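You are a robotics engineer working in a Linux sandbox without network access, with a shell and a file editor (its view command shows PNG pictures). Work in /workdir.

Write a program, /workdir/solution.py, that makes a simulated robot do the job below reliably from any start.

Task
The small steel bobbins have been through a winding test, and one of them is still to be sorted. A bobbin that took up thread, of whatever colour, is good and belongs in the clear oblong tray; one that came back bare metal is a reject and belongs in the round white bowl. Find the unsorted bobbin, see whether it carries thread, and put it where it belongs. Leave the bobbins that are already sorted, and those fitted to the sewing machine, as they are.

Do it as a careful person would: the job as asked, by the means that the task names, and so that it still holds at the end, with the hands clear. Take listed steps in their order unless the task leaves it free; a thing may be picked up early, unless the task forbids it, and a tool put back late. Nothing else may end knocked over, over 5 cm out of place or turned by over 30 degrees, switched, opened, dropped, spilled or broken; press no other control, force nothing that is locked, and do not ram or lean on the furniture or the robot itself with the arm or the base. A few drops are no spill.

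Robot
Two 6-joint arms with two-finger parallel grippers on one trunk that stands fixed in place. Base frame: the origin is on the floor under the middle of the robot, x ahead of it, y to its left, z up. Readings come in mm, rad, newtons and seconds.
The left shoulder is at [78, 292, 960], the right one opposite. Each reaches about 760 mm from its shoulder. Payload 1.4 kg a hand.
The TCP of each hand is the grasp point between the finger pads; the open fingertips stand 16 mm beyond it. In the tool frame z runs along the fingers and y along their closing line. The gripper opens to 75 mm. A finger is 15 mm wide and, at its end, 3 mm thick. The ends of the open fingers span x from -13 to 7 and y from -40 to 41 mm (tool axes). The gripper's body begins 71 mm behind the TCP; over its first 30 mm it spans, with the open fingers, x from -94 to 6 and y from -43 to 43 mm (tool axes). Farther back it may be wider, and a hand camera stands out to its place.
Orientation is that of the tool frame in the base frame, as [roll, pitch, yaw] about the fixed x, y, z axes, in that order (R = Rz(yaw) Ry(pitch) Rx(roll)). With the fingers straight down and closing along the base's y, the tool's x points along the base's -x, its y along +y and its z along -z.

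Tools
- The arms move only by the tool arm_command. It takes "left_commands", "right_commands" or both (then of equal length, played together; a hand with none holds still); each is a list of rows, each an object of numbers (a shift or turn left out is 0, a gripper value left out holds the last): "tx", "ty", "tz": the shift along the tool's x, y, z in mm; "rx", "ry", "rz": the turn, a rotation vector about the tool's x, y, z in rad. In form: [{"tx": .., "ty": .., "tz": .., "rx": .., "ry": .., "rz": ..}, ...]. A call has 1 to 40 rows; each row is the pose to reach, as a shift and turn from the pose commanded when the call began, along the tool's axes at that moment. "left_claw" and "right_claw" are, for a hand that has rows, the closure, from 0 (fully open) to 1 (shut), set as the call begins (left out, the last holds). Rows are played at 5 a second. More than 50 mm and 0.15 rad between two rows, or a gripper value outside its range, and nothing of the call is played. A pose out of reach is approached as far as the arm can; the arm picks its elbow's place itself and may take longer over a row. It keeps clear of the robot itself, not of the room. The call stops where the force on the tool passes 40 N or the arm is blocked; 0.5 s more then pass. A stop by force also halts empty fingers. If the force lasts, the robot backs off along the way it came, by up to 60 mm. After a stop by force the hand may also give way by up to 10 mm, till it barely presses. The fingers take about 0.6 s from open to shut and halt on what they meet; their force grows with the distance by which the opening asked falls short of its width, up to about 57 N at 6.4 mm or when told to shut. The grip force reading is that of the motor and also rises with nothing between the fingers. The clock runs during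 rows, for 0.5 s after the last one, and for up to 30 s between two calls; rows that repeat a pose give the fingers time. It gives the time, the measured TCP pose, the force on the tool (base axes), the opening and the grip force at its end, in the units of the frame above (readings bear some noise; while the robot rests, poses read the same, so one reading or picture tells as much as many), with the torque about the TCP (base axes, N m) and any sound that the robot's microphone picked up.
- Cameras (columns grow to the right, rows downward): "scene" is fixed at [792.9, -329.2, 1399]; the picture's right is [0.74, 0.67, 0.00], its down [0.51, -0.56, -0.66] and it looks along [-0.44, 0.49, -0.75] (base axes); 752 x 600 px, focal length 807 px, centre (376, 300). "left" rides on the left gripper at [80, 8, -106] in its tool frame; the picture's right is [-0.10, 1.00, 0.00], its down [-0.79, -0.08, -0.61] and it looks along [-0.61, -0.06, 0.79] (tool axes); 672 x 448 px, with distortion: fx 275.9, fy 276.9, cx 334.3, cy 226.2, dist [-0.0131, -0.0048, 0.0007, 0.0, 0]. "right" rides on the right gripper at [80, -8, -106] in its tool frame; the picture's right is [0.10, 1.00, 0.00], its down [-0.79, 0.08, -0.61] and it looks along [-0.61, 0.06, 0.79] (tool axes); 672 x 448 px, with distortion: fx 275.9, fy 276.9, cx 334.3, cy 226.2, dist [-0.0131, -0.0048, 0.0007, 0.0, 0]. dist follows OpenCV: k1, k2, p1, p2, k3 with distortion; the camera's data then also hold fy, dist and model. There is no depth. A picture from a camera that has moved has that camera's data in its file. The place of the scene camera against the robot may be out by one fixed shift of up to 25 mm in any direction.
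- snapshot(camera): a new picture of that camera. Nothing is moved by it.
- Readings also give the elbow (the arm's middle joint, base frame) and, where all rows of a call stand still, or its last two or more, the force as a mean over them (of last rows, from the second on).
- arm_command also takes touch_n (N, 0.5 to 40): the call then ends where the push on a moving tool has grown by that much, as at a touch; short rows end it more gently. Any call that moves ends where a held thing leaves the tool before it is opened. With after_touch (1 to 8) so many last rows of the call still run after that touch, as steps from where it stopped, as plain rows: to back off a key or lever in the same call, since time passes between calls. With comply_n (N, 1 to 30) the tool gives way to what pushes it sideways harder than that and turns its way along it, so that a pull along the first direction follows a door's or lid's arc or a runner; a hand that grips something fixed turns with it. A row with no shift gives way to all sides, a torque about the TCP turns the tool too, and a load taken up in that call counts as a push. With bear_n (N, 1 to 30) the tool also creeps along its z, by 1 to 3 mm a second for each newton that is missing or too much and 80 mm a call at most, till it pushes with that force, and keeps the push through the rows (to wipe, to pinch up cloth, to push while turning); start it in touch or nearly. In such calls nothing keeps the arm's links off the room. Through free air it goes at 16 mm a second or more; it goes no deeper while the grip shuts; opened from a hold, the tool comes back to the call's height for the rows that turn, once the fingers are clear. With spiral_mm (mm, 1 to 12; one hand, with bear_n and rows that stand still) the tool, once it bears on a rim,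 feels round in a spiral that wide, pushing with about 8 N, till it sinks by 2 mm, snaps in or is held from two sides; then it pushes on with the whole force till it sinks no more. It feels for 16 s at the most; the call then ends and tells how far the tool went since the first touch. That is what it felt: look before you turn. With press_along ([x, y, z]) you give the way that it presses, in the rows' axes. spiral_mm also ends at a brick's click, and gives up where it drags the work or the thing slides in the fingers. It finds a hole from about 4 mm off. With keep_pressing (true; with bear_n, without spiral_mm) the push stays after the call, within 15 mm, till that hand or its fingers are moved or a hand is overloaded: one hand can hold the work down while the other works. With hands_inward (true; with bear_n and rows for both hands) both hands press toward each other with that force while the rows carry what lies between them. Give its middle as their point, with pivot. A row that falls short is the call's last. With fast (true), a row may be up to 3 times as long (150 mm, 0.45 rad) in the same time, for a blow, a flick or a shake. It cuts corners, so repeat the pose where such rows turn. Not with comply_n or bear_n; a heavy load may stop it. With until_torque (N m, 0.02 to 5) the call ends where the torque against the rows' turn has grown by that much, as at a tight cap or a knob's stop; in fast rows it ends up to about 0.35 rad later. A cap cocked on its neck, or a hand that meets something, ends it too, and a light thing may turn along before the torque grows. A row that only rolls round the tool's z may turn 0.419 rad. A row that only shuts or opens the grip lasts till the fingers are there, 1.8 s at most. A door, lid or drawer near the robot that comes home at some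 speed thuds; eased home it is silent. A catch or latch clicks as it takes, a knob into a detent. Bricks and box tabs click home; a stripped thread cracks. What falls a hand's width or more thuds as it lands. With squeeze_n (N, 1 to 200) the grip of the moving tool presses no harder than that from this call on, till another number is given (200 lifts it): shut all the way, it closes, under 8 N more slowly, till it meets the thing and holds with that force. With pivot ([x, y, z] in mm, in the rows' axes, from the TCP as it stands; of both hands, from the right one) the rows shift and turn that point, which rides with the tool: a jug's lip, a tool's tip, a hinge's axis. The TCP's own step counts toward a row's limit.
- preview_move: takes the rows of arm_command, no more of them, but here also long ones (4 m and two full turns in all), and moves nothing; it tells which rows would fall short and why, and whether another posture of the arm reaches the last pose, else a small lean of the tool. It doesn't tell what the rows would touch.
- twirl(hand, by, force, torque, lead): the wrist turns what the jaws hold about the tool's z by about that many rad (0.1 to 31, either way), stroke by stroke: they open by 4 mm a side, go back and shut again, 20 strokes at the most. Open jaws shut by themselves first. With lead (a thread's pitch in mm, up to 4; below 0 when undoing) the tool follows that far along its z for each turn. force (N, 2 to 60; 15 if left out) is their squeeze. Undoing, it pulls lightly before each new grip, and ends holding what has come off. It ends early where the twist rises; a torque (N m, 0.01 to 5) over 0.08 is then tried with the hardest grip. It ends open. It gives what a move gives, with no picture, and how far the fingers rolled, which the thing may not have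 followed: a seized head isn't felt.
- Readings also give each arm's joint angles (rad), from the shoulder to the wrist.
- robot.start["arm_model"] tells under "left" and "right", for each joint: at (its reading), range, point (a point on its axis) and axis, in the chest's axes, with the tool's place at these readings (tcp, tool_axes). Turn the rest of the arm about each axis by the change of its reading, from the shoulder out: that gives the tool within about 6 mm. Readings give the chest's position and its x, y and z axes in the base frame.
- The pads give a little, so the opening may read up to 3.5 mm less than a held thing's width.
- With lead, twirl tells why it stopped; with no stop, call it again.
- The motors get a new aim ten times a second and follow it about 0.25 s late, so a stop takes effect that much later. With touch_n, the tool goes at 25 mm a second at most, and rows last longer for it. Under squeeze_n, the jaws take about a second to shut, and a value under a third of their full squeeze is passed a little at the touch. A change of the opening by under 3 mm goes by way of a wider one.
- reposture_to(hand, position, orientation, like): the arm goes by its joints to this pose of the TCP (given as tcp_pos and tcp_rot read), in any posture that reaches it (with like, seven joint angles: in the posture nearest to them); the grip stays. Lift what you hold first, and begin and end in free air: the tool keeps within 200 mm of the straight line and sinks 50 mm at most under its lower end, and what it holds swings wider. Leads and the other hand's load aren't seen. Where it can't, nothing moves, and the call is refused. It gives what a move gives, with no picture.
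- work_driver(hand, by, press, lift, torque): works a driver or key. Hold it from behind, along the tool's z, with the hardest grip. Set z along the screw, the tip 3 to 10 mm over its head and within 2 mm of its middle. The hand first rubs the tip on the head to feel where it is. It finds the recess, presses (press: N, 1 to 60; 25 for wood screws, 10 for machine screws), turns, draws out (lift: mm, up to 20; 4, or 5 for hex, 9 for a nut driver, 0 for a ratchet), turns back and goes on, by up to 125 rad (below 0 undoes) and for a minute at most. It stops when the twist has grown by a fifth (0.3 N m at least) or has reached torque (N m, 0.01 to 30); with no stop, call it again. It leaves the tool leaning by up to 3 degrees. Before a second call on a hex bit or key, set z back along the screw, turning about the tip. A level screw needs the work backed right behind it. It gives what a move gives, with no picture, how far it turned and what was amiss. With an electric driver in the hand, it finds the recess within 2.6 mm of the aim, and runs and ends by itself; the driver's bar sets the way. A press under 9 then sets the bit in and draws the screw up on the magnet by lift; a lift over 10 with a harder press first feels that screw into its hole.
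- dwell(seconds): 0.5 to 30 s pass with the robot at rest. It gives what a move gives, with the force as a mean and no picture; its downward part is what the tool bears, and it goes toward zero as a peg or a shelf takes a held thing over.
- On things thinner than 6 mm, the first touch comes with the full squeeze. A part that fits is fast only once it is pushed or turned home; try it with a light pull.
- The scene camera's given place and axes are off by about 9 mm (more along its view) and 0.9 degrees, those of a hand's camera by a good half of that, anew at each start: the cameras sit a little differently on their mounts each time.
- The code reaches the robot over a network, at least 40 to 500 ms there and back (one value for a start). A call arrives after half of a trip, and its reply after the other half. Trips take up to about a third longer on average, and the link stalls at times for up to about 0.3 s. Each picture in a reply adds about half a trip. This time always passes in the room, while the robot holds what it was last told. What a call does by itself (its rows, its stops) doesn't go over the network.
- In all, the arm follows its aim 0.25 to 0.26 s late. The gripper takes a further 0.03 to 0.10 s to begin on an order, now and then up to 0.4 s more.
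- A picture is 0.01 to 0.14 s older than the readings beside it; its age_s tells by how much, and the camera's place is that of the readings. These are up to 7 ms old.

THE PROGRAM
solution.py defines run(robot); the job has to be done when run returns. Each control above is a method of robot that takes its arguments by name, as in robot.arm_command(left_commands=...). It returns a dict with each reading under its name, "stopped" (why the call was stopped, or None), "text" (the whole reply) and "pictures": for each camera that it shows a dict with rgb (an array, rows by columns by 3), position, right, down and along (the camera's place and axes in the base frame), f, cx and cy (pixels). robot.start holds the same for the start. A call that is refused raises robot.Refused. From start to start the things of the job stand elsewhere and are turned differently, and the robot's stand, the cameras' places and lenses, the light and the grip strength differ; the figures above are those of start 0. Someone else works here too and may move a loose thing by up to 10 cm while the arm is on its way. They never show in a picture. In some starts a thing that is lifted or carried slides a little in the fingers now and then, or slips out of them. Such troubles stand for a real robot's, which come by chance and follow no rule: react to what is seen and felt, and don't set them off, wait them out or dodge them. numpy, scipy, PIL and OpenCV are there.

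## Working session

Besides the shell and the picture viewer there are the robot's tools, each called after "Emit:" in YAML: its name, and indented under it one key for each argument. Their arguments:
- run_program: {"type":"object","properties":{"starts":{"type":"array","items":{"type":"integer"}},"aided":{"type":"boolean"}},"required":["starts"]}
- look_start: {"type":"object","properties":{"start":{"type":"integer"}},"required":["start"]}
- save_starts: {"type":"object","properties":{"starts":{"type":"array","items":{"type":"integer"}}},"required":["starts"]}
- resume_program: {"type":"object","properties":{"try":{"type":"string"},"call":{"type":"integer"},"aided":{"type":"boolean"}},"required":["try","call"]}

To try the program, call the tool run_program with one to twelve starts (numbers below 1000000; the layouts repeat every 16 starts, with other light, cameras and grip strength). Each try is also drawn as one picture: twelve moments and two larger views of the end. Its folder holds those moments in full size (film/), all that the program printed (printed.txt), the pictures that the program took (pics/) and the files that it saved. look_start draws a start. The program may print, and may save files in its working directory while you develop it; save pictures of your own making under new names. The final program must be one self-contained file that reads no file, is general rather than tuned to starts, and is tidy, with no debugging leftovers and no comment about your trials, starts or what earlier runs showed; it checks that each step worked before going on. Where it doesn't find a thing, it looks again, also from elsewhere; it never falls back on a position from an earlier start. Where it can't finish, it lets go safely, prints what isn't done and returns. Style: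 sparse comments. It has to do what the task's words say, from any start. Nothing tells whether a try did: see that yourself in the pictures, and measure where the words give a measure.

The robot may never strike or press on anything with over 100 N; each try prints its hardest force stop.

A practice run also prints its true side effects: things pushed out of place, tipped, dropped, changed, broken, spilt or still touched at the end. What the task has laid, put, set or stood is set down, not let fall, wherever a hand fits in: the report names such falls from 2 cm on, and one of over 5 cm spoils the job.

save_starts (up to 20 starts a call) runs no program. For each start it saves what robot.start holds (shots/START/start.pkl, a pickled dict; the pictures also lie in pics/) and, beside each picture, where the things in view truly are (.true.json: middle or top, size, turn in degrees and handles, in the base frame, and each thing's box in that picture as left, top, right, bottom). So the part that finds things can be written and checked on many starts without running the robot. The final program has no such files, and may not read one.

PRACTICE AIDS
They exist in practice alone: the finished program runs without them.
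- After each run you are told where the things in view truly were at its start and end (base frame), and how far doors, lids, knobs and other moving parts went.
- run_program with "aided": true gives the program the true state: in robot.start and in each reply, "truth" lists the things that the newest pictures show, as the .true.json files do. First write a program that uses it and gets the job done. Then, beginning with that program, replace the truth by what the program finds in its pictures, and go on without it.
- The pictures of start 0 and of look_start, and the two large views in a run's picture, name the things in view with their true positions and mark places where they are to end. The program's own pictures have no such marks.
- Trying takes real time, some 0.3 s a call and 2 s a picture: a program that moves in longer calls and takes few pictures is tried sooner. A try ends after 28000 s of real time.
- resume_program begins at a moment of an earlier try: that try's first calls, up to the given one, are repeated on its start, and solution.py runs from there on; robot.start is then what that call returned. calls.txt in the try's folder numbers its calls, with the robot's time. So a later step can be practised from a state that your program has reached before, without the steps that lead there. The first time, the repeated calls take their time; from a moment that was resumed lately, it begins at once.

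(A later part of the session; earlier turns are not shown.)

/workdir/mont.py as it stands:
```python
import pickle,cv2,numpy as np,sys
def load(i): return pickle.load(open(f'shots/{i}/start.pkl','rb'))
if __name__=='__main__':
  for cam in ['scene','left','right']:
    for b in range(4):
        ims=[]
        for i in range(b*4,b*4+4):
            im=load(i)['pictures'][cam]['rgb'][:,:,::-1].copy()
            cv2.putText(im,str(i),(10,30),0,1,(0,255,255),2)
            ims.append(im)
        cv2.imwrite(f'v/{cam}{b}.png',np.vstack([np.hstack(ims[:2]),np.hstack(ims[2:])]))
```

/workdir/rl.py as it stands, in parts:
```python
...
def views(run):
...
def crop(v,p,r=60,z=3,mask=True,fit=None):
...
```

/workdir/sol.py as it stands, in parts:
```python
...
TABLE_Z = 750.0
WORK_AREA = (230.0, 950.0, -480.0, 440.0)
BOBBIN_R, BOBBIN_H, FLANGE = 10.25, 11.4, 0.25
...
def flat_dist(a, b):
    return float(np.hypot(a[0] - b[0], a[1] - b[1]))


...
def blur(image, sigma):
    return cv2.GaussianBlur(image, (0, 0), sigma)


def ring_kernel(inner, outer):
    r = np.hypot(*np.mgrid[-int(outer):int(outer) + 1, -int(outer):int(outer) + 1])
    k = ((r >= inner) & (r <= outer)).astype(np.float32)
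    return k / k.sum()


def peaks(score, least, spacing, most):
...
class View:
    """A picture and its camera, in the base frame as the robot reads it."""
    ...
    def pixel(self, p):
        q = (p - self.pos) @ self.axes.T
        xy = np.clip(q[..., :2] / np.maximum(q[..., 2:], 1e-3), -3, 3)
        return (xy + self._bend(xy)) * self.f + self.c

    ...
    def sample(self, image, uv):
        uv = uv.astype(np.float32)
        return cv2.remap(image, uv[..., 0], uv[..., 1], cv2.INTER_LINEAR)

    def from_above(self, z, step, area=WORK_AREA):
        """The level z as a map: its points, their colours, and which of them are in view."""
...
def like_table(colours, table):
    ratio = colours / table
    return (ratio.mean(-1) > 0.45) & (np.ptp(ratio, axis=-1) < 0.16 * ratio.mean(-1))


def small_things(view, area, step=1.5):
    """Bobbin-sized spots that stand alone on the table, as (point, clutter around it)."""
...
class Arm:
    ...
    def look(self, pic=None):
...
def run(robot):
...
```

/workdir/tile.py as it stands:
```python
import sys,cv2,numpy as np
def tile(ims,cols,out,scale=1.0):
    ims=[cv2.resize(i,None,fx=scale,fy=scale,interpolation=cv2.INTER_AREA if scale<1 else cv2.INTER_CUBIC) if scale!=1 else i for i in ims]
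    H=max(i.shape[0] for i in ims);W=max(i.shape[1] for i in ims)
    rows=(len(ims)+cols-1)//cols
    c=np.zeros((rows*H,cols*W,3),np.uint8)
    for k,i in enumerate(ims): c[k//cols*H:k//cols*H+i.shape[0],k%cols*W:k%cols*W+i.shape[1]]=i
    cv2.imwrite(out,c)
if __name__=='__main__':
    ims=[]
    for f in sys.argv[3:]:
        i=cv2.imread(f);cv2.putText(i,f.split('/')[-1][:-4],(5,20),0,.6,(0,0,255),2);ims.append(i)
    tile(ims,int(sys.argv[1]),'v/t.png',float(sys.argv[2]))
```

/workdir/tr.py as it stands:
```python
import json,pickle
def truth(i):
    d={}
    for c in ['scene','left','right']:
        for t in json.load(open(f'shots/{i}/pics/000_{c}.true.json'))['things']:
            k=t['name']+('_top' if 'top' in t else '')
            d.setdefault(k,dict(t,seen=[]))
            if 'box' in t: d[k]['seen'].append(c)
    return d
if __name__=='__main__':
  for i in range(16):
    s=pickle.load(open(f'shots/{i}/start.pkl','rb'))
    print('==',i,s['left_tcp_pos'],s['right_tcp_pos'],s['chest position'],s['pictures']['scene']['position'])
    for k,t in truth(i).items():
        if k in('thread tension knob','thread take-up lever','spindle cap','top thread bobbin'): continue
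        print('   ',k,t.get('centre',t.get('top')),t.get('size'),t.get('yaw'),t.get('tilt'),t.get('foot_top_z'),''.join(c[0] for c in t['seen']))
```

```bash
cd /workdir && grep -n -A22 -m1 "> arrived" runs/015_start2/full.txt | cut -c1-120; echo ....; grep -E "fit loose|Looking" runs/015_start2/full.txt | cut -c1-100; echo ====1; grep -E "fit loose|Looking|snap| [lr] t" runs/015_start1/full.txt | cut -c1-105 | sed -n 22,70p
```

```text
172:> arrived
173-  #96 snap left
174-      close [ 3.1 -6.5 -9.5] 0.11
175-  #97 l t391.9 pos[746.9, 89.9, 850.2] F[3.2, -1.1, -2.0] o27.4   err [ 0.4 -0.2  0.2] tilt 60
176-  #98 l t396.2 pos[578.4, 140.9, 851.7] F[7.6, -1.5, -0.4] o74.7   err [-0.4  1.3  0.7] tilt 22
177-  #99 snap left
178-   find tray [731.8 142.2 749.9] [-0.06 -0.07] [734.2  95.8 740.8]
179-      close [15.2 -5.3  1.5] 0.12
180-  #100 l t403.6 pos[567.5, 147.5, 877.2] F[1.4, -0.5, -1.8] o74.7   err [-3.1  2.1 -3.8] tilt 22
181-  #101 snap left
182-   find tray [733.7 147.1 748. ] [-0.05 -0.05] [735.2 100.4 739.7]
183-      close [16.6 -6.2  1.3] 0.12
184-  #102 l t410.7 pos[587.8, 143.8, 839.7] F[-4.5, 1.0, 0.0] o74.7   err [ 2.2 -0.9  3.7] tilt 22
185-  #103 snap left
186-   find tray [734.8 145.3 748. ] [-0.05 -0.04] [736.1  98.6 740.1]
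187-      close [25.1 -8.  -3.4] 0.33
188-  #104 l t419.4 pos[588.2, 143.2, 870.2] F[2.4, -1.2, -1.8] o74.7   err [ 0.4 -0.6  0.2] tilt 22
189-  #105 snap left
190-  #106 snap scene
191-> arrived
192-  #107 l t446.6 pos[580.0, 145.3, 850.3] F[-0.7, 0.4, -1.8] o74.7   err [-0.8  0.4 -0.7] tilt 22
193-  #108 snap left
194-   find tray [730.5 144.  750.6] [-0.05 -0.08] [733.8  97.7 741.1]
....
   fit loose_bobbin [423.9  -5.9 739.7] [-0.033  0.015  0.999] 0.82 3.45
   fit loose_bobbin [430.1  -5.2 752.1] [0.002 0.015 1.   ] 0.88 3.45
Looking again: the bobbin is no longer where it was
   fit loose_bobbin [449.6 -71.6 754.4] [-0.001 -0.006  1.   ] 0.79 3.45
   fit loose_bobbin [450.7 -65.3 739.7] [ 0.053 -0.054  0.997] 0.79 3.45
   fit loose_bobbin [441.  -70.7 739.3] [-0.03   0.023  0.999] 0.68 3.45
Looking again: no bobbin under the hand
   fit loose_bobbin [ 716.3 -286.7  780. ] [ 0.011 -0.042  0.999] 0.54 8.4
Looking again: no hand gets at the bobbin
   fit loose_bobbin [ 744.1 -310.3  772.6] [-0.073 -0.034  0.997] 0.53 8.4
Looking again: no hand gets at the bobbin
   fit loose_bobbin [440.5 -55.3 742.3] [ 0.033 -0.017  0.999] 0.69 3.45
   fit loose_bobbin [453.5 -63.2 738.2] [ 0.031 -0.05   0.998] 0.83 3.45
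Looking again: the bobbin is no longer where it was
   fit loose_bobbin [443.9 -63.1 735.5] [ 0.044 -0.032  0.999] 0.75 3.45
   fit loose_bobbin [453.7 -63.7 737.6] [ 0.035 -0.048  0.998] 0.84 3.45
   fit loose_bobbin [ 717.4 -414.8  713.8] [-0.058 -0.012  0.998] 0.56 8.4
Looking again: no bobbin under the hand
   fit loose_bobbin [534.7 253.2 793.6] [ 0.876  0.482 -0.005] 0.5 3.45
Looking again: no bobbin under the hand
   fit loose_bobbin [ 555.7 -272.   825.4] [ 0.443  0.851 -0.281] 0.5 3.45
Looking again: no bobbin under the hand
   fit loose_bobbin [527.8 -53.8 813.5] [0.14  0.053 0.989] 0.47 8.4
Looking again: no bobbin under the hand
====1
  #20 snap left
   fit loose_bobbin [560.8  38.8 743.9] [ 0.075 -0.027  0.997] 0.78 3.45
  #21 l t67.5 pos[510.0, 112.9, 876.1] F[5.0, -1.5, 0.1] o74.5   err [ 2.  -0.4  2. ] tilt 36
  #22 snap left
Looking again: no bobbin under the hand
  #23 snap left
  #24 snap scene
  #25 l t91.5 pos[525.6, 19.5, 854.7] F[-2.5, 1.3, 1.0] o74.5   err [0.8 0.8 3.7] tilt 22
  #26 snap left
  #27 l t98.2 pos[515.0, 27.4, 874.7] F[2.6, -1.8, -1.3] o74.5   err [-3.7  2.8 -6.3] tilt 22
  #28 snap left
  #29 l t105.7 pos[529.7, 17.3, 839.2] F[-4.2, 3.7, -0.7] o74.5   err [-0.9 -0.4  3.2] tilt 22
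  #30 snap left
  #31 l t114.7 pos[530.0, 17.7, 877.3] F[3.9, -3.2, -1.5] o74.5   err [ 0.3  0.4 -2.7] tilt 22
  #32 l t118.9 pos[274.4, 362.0, 975.1] F[2.6, 0.4, 1.9] o74.5   err [4.4 2.  5.1] tilt 5
  #33 snap scene
  #34 l t135.1 pos[396.6, 197.4, 937.3] F[-7.0, 2.3, -3.0] o74.5   err [-3.4 -2.6 -2.7] tilt 15
  #35 snap left
  #36 l t150.0 pos[397.6, 17.3, 939.7] F[-7.4, 7.2, -3.6] o74.5   err [-2.4 -2.7 -0.3] tilt 15
  #37 snap left
   fit loose_bobbin [560.6  40.8 731.7] [ 0.094 -0.049  0.994] 0.75 3.45
  #38 l t160.8 pos[478.5, 102.0, 871.7] F[0.9, -1.7, 0.1] o74.5   err [-1.6  0.7 -2.4] tilt 36
  #39 snap left
Looking again: no bobbin under the hand
  #40 snap left
  #41 snap scene
  #42 l t205.9 pos[531.5, 18.4, 859.6] F[4.2, -2.7, 1.5] o74.5   err [ 5.2 -2.4  8.6] tilt 22
  #43 snap left
  #44 l t213.7 pos[515.9, 26.5, 872.2] F[2.0, -0.8, -0.6] o74.5   err [-2.5  1.4 -8.8] tilt 22
  #45 snap left
  #46 l t221.3 pos[530.0, 16.8, 836.0] F[-3.4, 2.7, 0.6] o74.5   err [ 1.5 -1.2  0. ] tilt 22
  #47 snap left
  #48 l t230.0 pos[527.3, 19.0, 875.4] F[2.6, -1.4, -1.7] o74.5   err [-0.1  0.7 -4.6] tilt 22
  #49 l t234.1 pos[273.6, 361.7, 974.6] F[1.8, -0.4, 0.5] o74.5   err [3.6 1.7 4.6] tilt 5
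  #50 snap scene
  #51 l t251.8 pos[397.3, 198.2, 938.5] F[-5.9, 1.5, -1.9] o74.5   err [-2.7 -1.8 -1.5] tilt 15
  #52 snap left
  #53 l t265.8 pos[396.5, 20.1, 939.1] F[-3.2, 3.9, -1.7] o74.5   err [-3.5  0.1 -0.9] tilt 15
  #54 snap left
  #55 l t272.8 pos[496.5, -2.1, 900.2] F[-5.6, 2.7, -0.6] o74.5   err [-3.5 -2.1  0.2] tilt 28
  #56 snap left
  #57 l t280.3 pos[491.7, 200.7, 942.0] F[3.0, -1.5, -0.2] o74.5   err [1.7 0.7 2. ] tilt 45
  #58 snap left
   fit loose_bobbin [527.6 -19.9 817. ] [0.161 0.003 0.987] 0.48 8.4
  #59 l t295.3 pos[268.1, 361.5, 966.7] F[0.1, -1.2, -0.8] o74.5   err [-1.9  1.5 -3.3] tilt 5
  #60 r t298.9 pos[521.3, -152.0, 870.3] F[-4.1, -1.7, -0.3] o74.9   err [-5.   0.5 -3.9] tilt 33
  #61 snap right
Looking again: no bobbin under the hand
  #62 snap right
```

```bash
cd /workdir && echo ====12; grep -E "fit loose|Looking|snap" runs/015_start12/full.txt | cut -c1-105 | sed -n 7,50p;  echo ====16; grep -E "fit loose|Looking|snap|close|>" runs/015_start16/full.txt | cut -c1-105 | sed -n 14,50p; echo ===9; grep -B3 "Looking" runs/015_start9/full.txt | cut -c1-150
```

```text
====12
  #9 snap right
  #12 snap right
  #14 snap right
  #19 snap right
Looking again: the bobbin slipped out
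  #26 snap right
   fit loose_bobbin [789.9  32.6 733.6] [-0.003 -0.085  0.996] 0.6 3.45
Looking again: no hand gets at the bobbin
  #27 snap right
   fit loose_bobbin [620.1  19.3 789.6] [ 0.097 -0.033  0.995] 0.53 8.4
Looking again: no hand gets at the bobbin
  #28 snap right
   fit loose_bobbin [572.4 267.3 754.2] [0.205 0.049 0.977] 0.56 8.4
  #31 snap left
Looking again: no bobbin under the hand
  #32 snap left
  #33 snap scene
   fit loose_bobbin [ 455.  -112.2  750.7] [-0.003  0.028  1.   ] 0.76 3.45
  #36 snap right
Looking again: no bobbin under the hand
  #37 snap right
  #38 snap scene
   fit loose_bobbin [ 455.5 -112.1  751.2] [-0.004  0.031  1.   ] 0.82 3.45
  #40 snap right
Looking again: no bobbin under the hand
  #41 snap right
  #42 snap scene
  #44 snap right
  #46 snap right
  #48 snap right
  #51 snap scene
  #53 snap left
  #55 snap left
   fit loose_bobbin [ 721.  -321.4  771. ] [-0.638  0.643 -0.424] 0.64 8.4
Looking again: no hand gets at the bobbin
  #56 snap left
  #57 snap scene
  #59 snap left
  #61 snap left
  #63 snap left
  #66 snap scene
  #68 snap left
  #70 snap left
  #72 snap left
====16
Looking again: the bobbin slipped out
> let_go
  #24 snap right
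  #25 snap scene
   fit loose_bobbin [647.9 301.3 875.6] [-0.703  0.646  0.296] 0.46 8.4
  #29 snap left
Looking again: no bobbin under the hand
> let_go
  #30 snap left
  #31 snap scene
> arrived
  #34 snap right
      close [ 8.1 -2.6 -0.9] 0.73
===9
  #14 l t37.7 pos[485.5, 58.1, 779.8] F[-1.2, 1.4, 0.9] o19.5    #15 l t38.7 pos[485.6, 58.2, 779.7] F[-1.3, 1.1, 1.8] o19.5   grip 0.0
  #16 l t40.8 pos[484.2, 60.7, 836.4] F[-0.7, 0.0, -2.7] o19.5   err [ 1.2 -0.9 -0.6] tilt 46
  #17 l t44.6 pos[360.9, 63.6, 861.2] F[-5.7, 5.3, -1.3] o19.5  left hand out of reach, approached as far as the arm can: row 16 (row 16: joint 4 at i
Looking again: the left hand did not get there
```

```bash
cd /workdir && export OMP_NUM_THREADS=1 OPENBLAS_NUM_THREADS=1 && ls runs/015_start1 runs/015_start1/pics | head -14; cat > t24.py <<'E'
from rl import *
ims=[]
for run,ns in(('015_start1',(22,24,26,39,56,61)),('015_start12',(26,33,36,40)),('015_start2',(96,99))):
  for n,cam,a,v,after in views(run):
    if n in ns:
        im=v.rgb.astype(np.uint8)[:,:,::-1].copy()
        if cam=='scene': im=cv2.resize(im,(562,448))
        cv2.putText(im,run[4:]+' '+str(n),(5,20),0,.7,(0,0,255),2)
        ims.append(im[:400])
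    if n>max(ns):break
tile(ims,3,'v/t.png',0.9)
E
python3 t24.py
```

```text
runs/015_start1:
calls.txt
film
film.png
full.txt
pics
printed.txt
solution.py

runs/015_start1/pics:
000_left.json
000_left.png
000_right.json
000_right.png
```

View /workdir/v/t.png

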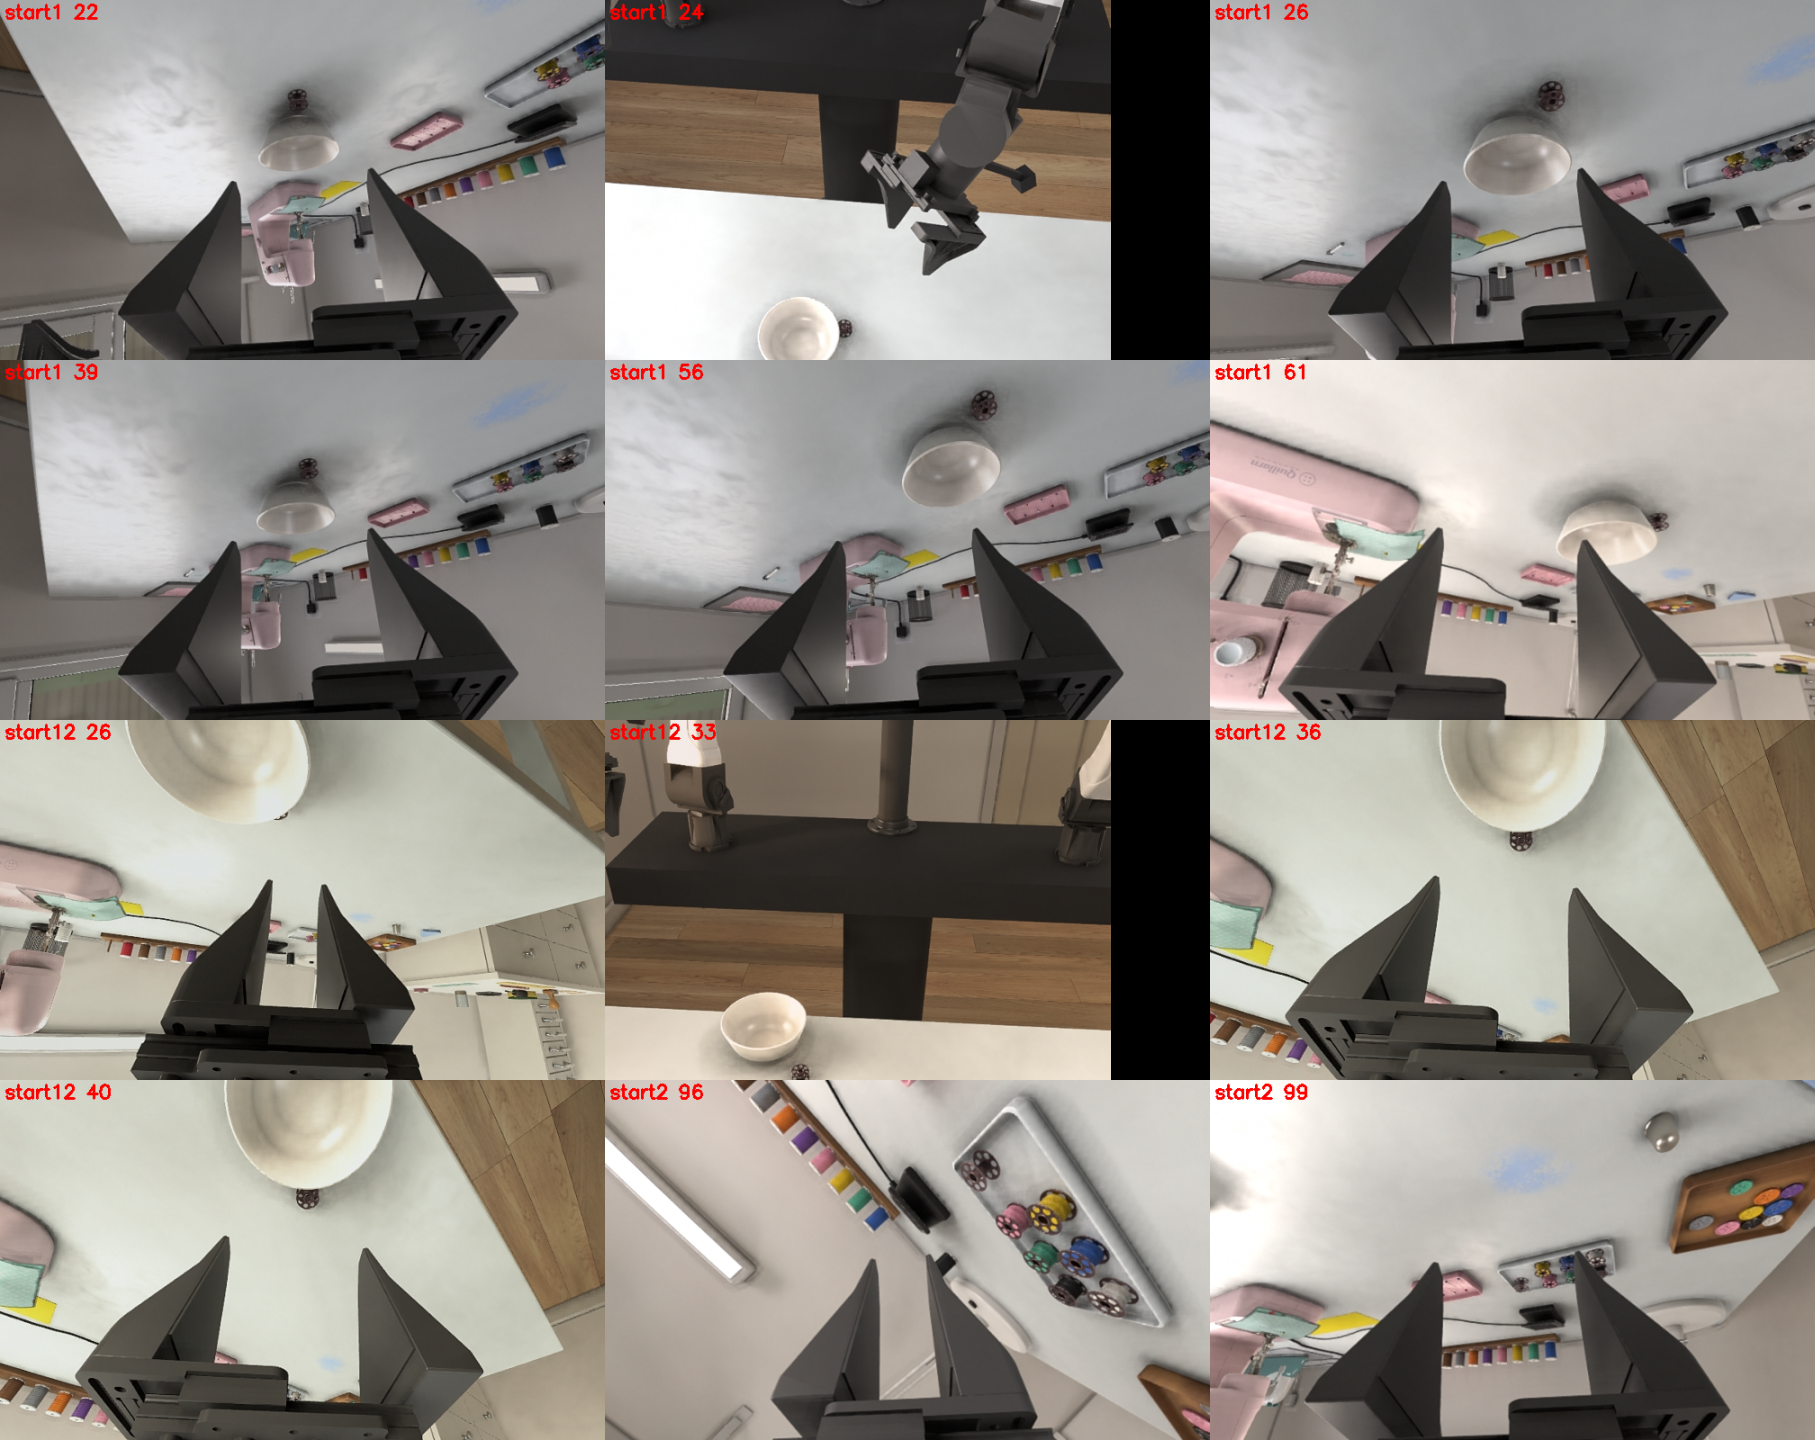

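```bash
cd /workdir && export OMP_NUM_THREADS=1 OPENBLAS_NUM_THREADS=1 && cat > bank.py <<'E'
from rl import *
from mont import load
from tr import truth
def bank():
    out=[]
    for run,lo,hi,tr,step in(('015_start1',20,999,(564,30),1),('014_start1',20,52,(565,43),1),('015_start12',26,999,(457,-99),2),('014_start2',74,999,None,4),('015_start2',97,999,None,3),('015_start2',13,62,(450,-66),1),('015_start16',24,999,None,1),('015_start8',0,8,(481,141),1),('014_start2',13,38,(429,-9),1)):
        k=0
        for n,cam,a,v,after in views(run):
            if lo<=n<=hi and (a is None or a.pos[2]>835):
                if k%step==0: out.append((f'{run}#{n}{cam[0]}',v,tr))
                k+=1
    class R: pass
    for i in range(76):
        r=R();r.start=load(i);tr=truth(i)['empty bobbin']['centre'][:2]
        out.append((f's{i}s',View(r.start['pictures']['scene']),tr))
        if i%4==3:
            for c in('left','right'): out.append((f's{i}{c[0]}',Arm(r,c).look(r.start['pictures'][c]),tr))
    for _,v,_ in out: v.rgb=v.rgb.astype(np.uint8);v.free=v.free.astype(np.uint8);del v.grey
    return [(n,v.__dict__,t) for n,v,t in out]
def loadbank(V):
    for n,d,t in pickle.load(open('bank.pkl','rb')):
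        v=V.__new__(V);v.__dict__.update(d);v.rgb=v.rgb.astype(np.float32);v.free=v.free.astype(np.float32);v.grey=v.rgb.mean(2)
        yield n,v,t
if __name__=='__main__':
    b=bank();print(len(b));pickle.dump(b,open('bank.pkl','wb'))
E
python3 bank.py; ls -la bank.pkl
cat > t25.py <<'E'
from bank import *
def dark_spots(view, area, step=1.5, size=27, w=0.7):
    points, colours, seen = view.from_above(TABLE_Z + BOBBIN_H / 2, step, area)
    if seen.sum() < 500:
        return []
    shade = blur(np.log(colours.min(2) + 20), 1.0)
    shade[~seen] = np.median(shade[seen])
    ground = cv2.morphologyEx(shade, cv2.MORPH_CLOSE, (ring_kernel(0, size/2 / step) > 0).astype(np.uint8))
    odd = np.clip((ground - shade - 0.05) / 0.5, 0, 1) * seen
    inside = cv2.filter2D(odd, -1, ring_kernel(0, 10 / step))
    around = cv2.filter2D(odd, -1, ring_kernel(20 / step, 34 / step))
    plain = cv2.filter2D((like_table(colours, view.table) | ~seen).astype(np.float32), -1, ring_kernel(20 / step, 45 / step))
    score = (inside - w * around) * plain * (plain>0.5)
    return [(points[k],float(score[k]),float(plain[k])) for k in peaks(score, 0.1, 20 / step, 8)]
def visible(v,tr):
    p=np.r_[tr,756];uv=v.pixel(p)
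    return v.sample(v.free,uv[None,None])[0,0]>0.99 and 8<uv[1]<v.grey.shape[0]-8 and 8<uv[0]<v.grey.shape[1]-8
if __name__=='__main__':
  B=list(loadbank(View))
  for label,fn in (('old',lambda v:small_things(v,WORK_AREA)),('new27',lambda v:dark_spots(v,WORK_AREA)),('new35',lambda v:dark_spots(v,WORK_AREA,size=35)),('new35w1.5',lambda v:dark_spots(v,WORK_AREA,size=35,w=1.5))):
    ranks={}
    for n,v,tr in B:
        if tr is None or not visible(v,tr): continue
        c=fn(v);lim=60 if n[-1]=='s' else 35
        r=[k for k,x in enumerate(c) if flat_dist(x[0],tr)<lim]
        ranks.setdefault(r[0] if r else -1,[]).append(n)
    print(label,{k:len(x) if len(x)>14 else x for k,x in sorted(ranks.items())})
E
python3 t25.py
```

```text
298
-rw-r--r-- 1 agent agent 432280948 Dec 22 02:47 bank.pkl
old {-1: 18, 0: 97, 1: 48, 2: ['015_start1#26l', '015_start1#39l', '015_start1#41s', '015_start1#43l', '015_start1#63s', '015_start1#85r', '015_start12#57s', '015_start12#61l', '015_start2#56l', 's39l', 's61s'], 3: 20, 4: ['015_start1#24s', '015_start12#44r', '015_start2#57s'], 5: ['015_start1#37l', '015_start1#54l', '015_start1#76l', '015_start1#106l', '015_start12#41r', '015_start2#37s', '014_start2#25l'], 6: ['015_start1#58l', '015_start1#80l', '015_start1#111l', '015_start1#112l', '015_start12#36r'], 7: ['015_start1#28l', '015_start1#45l']}
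new27 {-1: 29, 0: 154, 1: 16, 2: ['014_start1#40l', '015_start12#55l', '015_start12#121l', '015_start2#41l', '014_start2#25l'], 3: ['014_start1#49l', '015_start2#23l', '015_start2#62l'], 4: ['015_start12#68l'], 6: ['015_start1#22l'], 7: ['015_start2#35l', '015_start2#36l']}
new35 {-1: 28, 0: 159, 1: ['014_start1#22l', '015_start2#25l', '015_start2#41l', '014_start2#26l', 's19s', 's39l', 's63s', 's73s', 's74s'], 2: ['014_start1#42l', '014_start1#51l', '015_start12#68l', '015_start2#23l', '015_start2#62l'], 3: ['014_start1#33l', '014_start1#40l', '014_start1#49l', '014_start2#25l'], 4: ['015_start1#109l', '014_start1#31l', 's49s'], 6: ['015_start1#22l', '015_start1#108l'], 7: ['015_start1#40l']}
new35w1.5 {-1: 22, 0: 164, 1: ['015_start1#39l', '015_start1#108l', '015_start1#109l', '015_start12#68l', '015_start2#23l', '015_start2#25l', '015_start2#41l', '015_start2#62l', 's39l', 's63s', 's73s'], 2: ['015_start1#22l', '015_start1#40l', '014_start1#33l', '014_start1#42l', '014_start1#49l', '014_start1#51l', '015_start2#33l', '015_start2#34l', '015_start2#35l', '015_start2#36l', 's49s'], 3: ['015_start1#23l', '014_start1#31l', '014_start1#40l']}
```

```bash
cd /workdir && export OMP_NUM_THREADS=1 OPENBLAS_NUM_THREADS=1 && cat > t26.py <<'E'
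from t25 import *
B=list(loadbank(View));ims=[]
for n,v,tr in B:
    if tr is None or not visible(v,tr): continue
    lim=60 if n[-1]=='s' else 35
    a,b=[[k for k,x in enumerate(c) if flat_dist(x[0],tr)<lim] for c in (small_things(v,WORK_AREA),dark_spots(v,WORK_AREA,size=35,w=1.5))]
    if not a or not b:
        im=crop(v,np.r_[tr,750],r=50,z=2);cv2.putText(im,f'{n[-12:]} {a[:1]}{b[:1]}',(2,14),0,.45,(0,0,255),1);ims.append(im)
tile(ims,8,'v/t.png')
E
python3 t26.py
```

```text
(no output)
```

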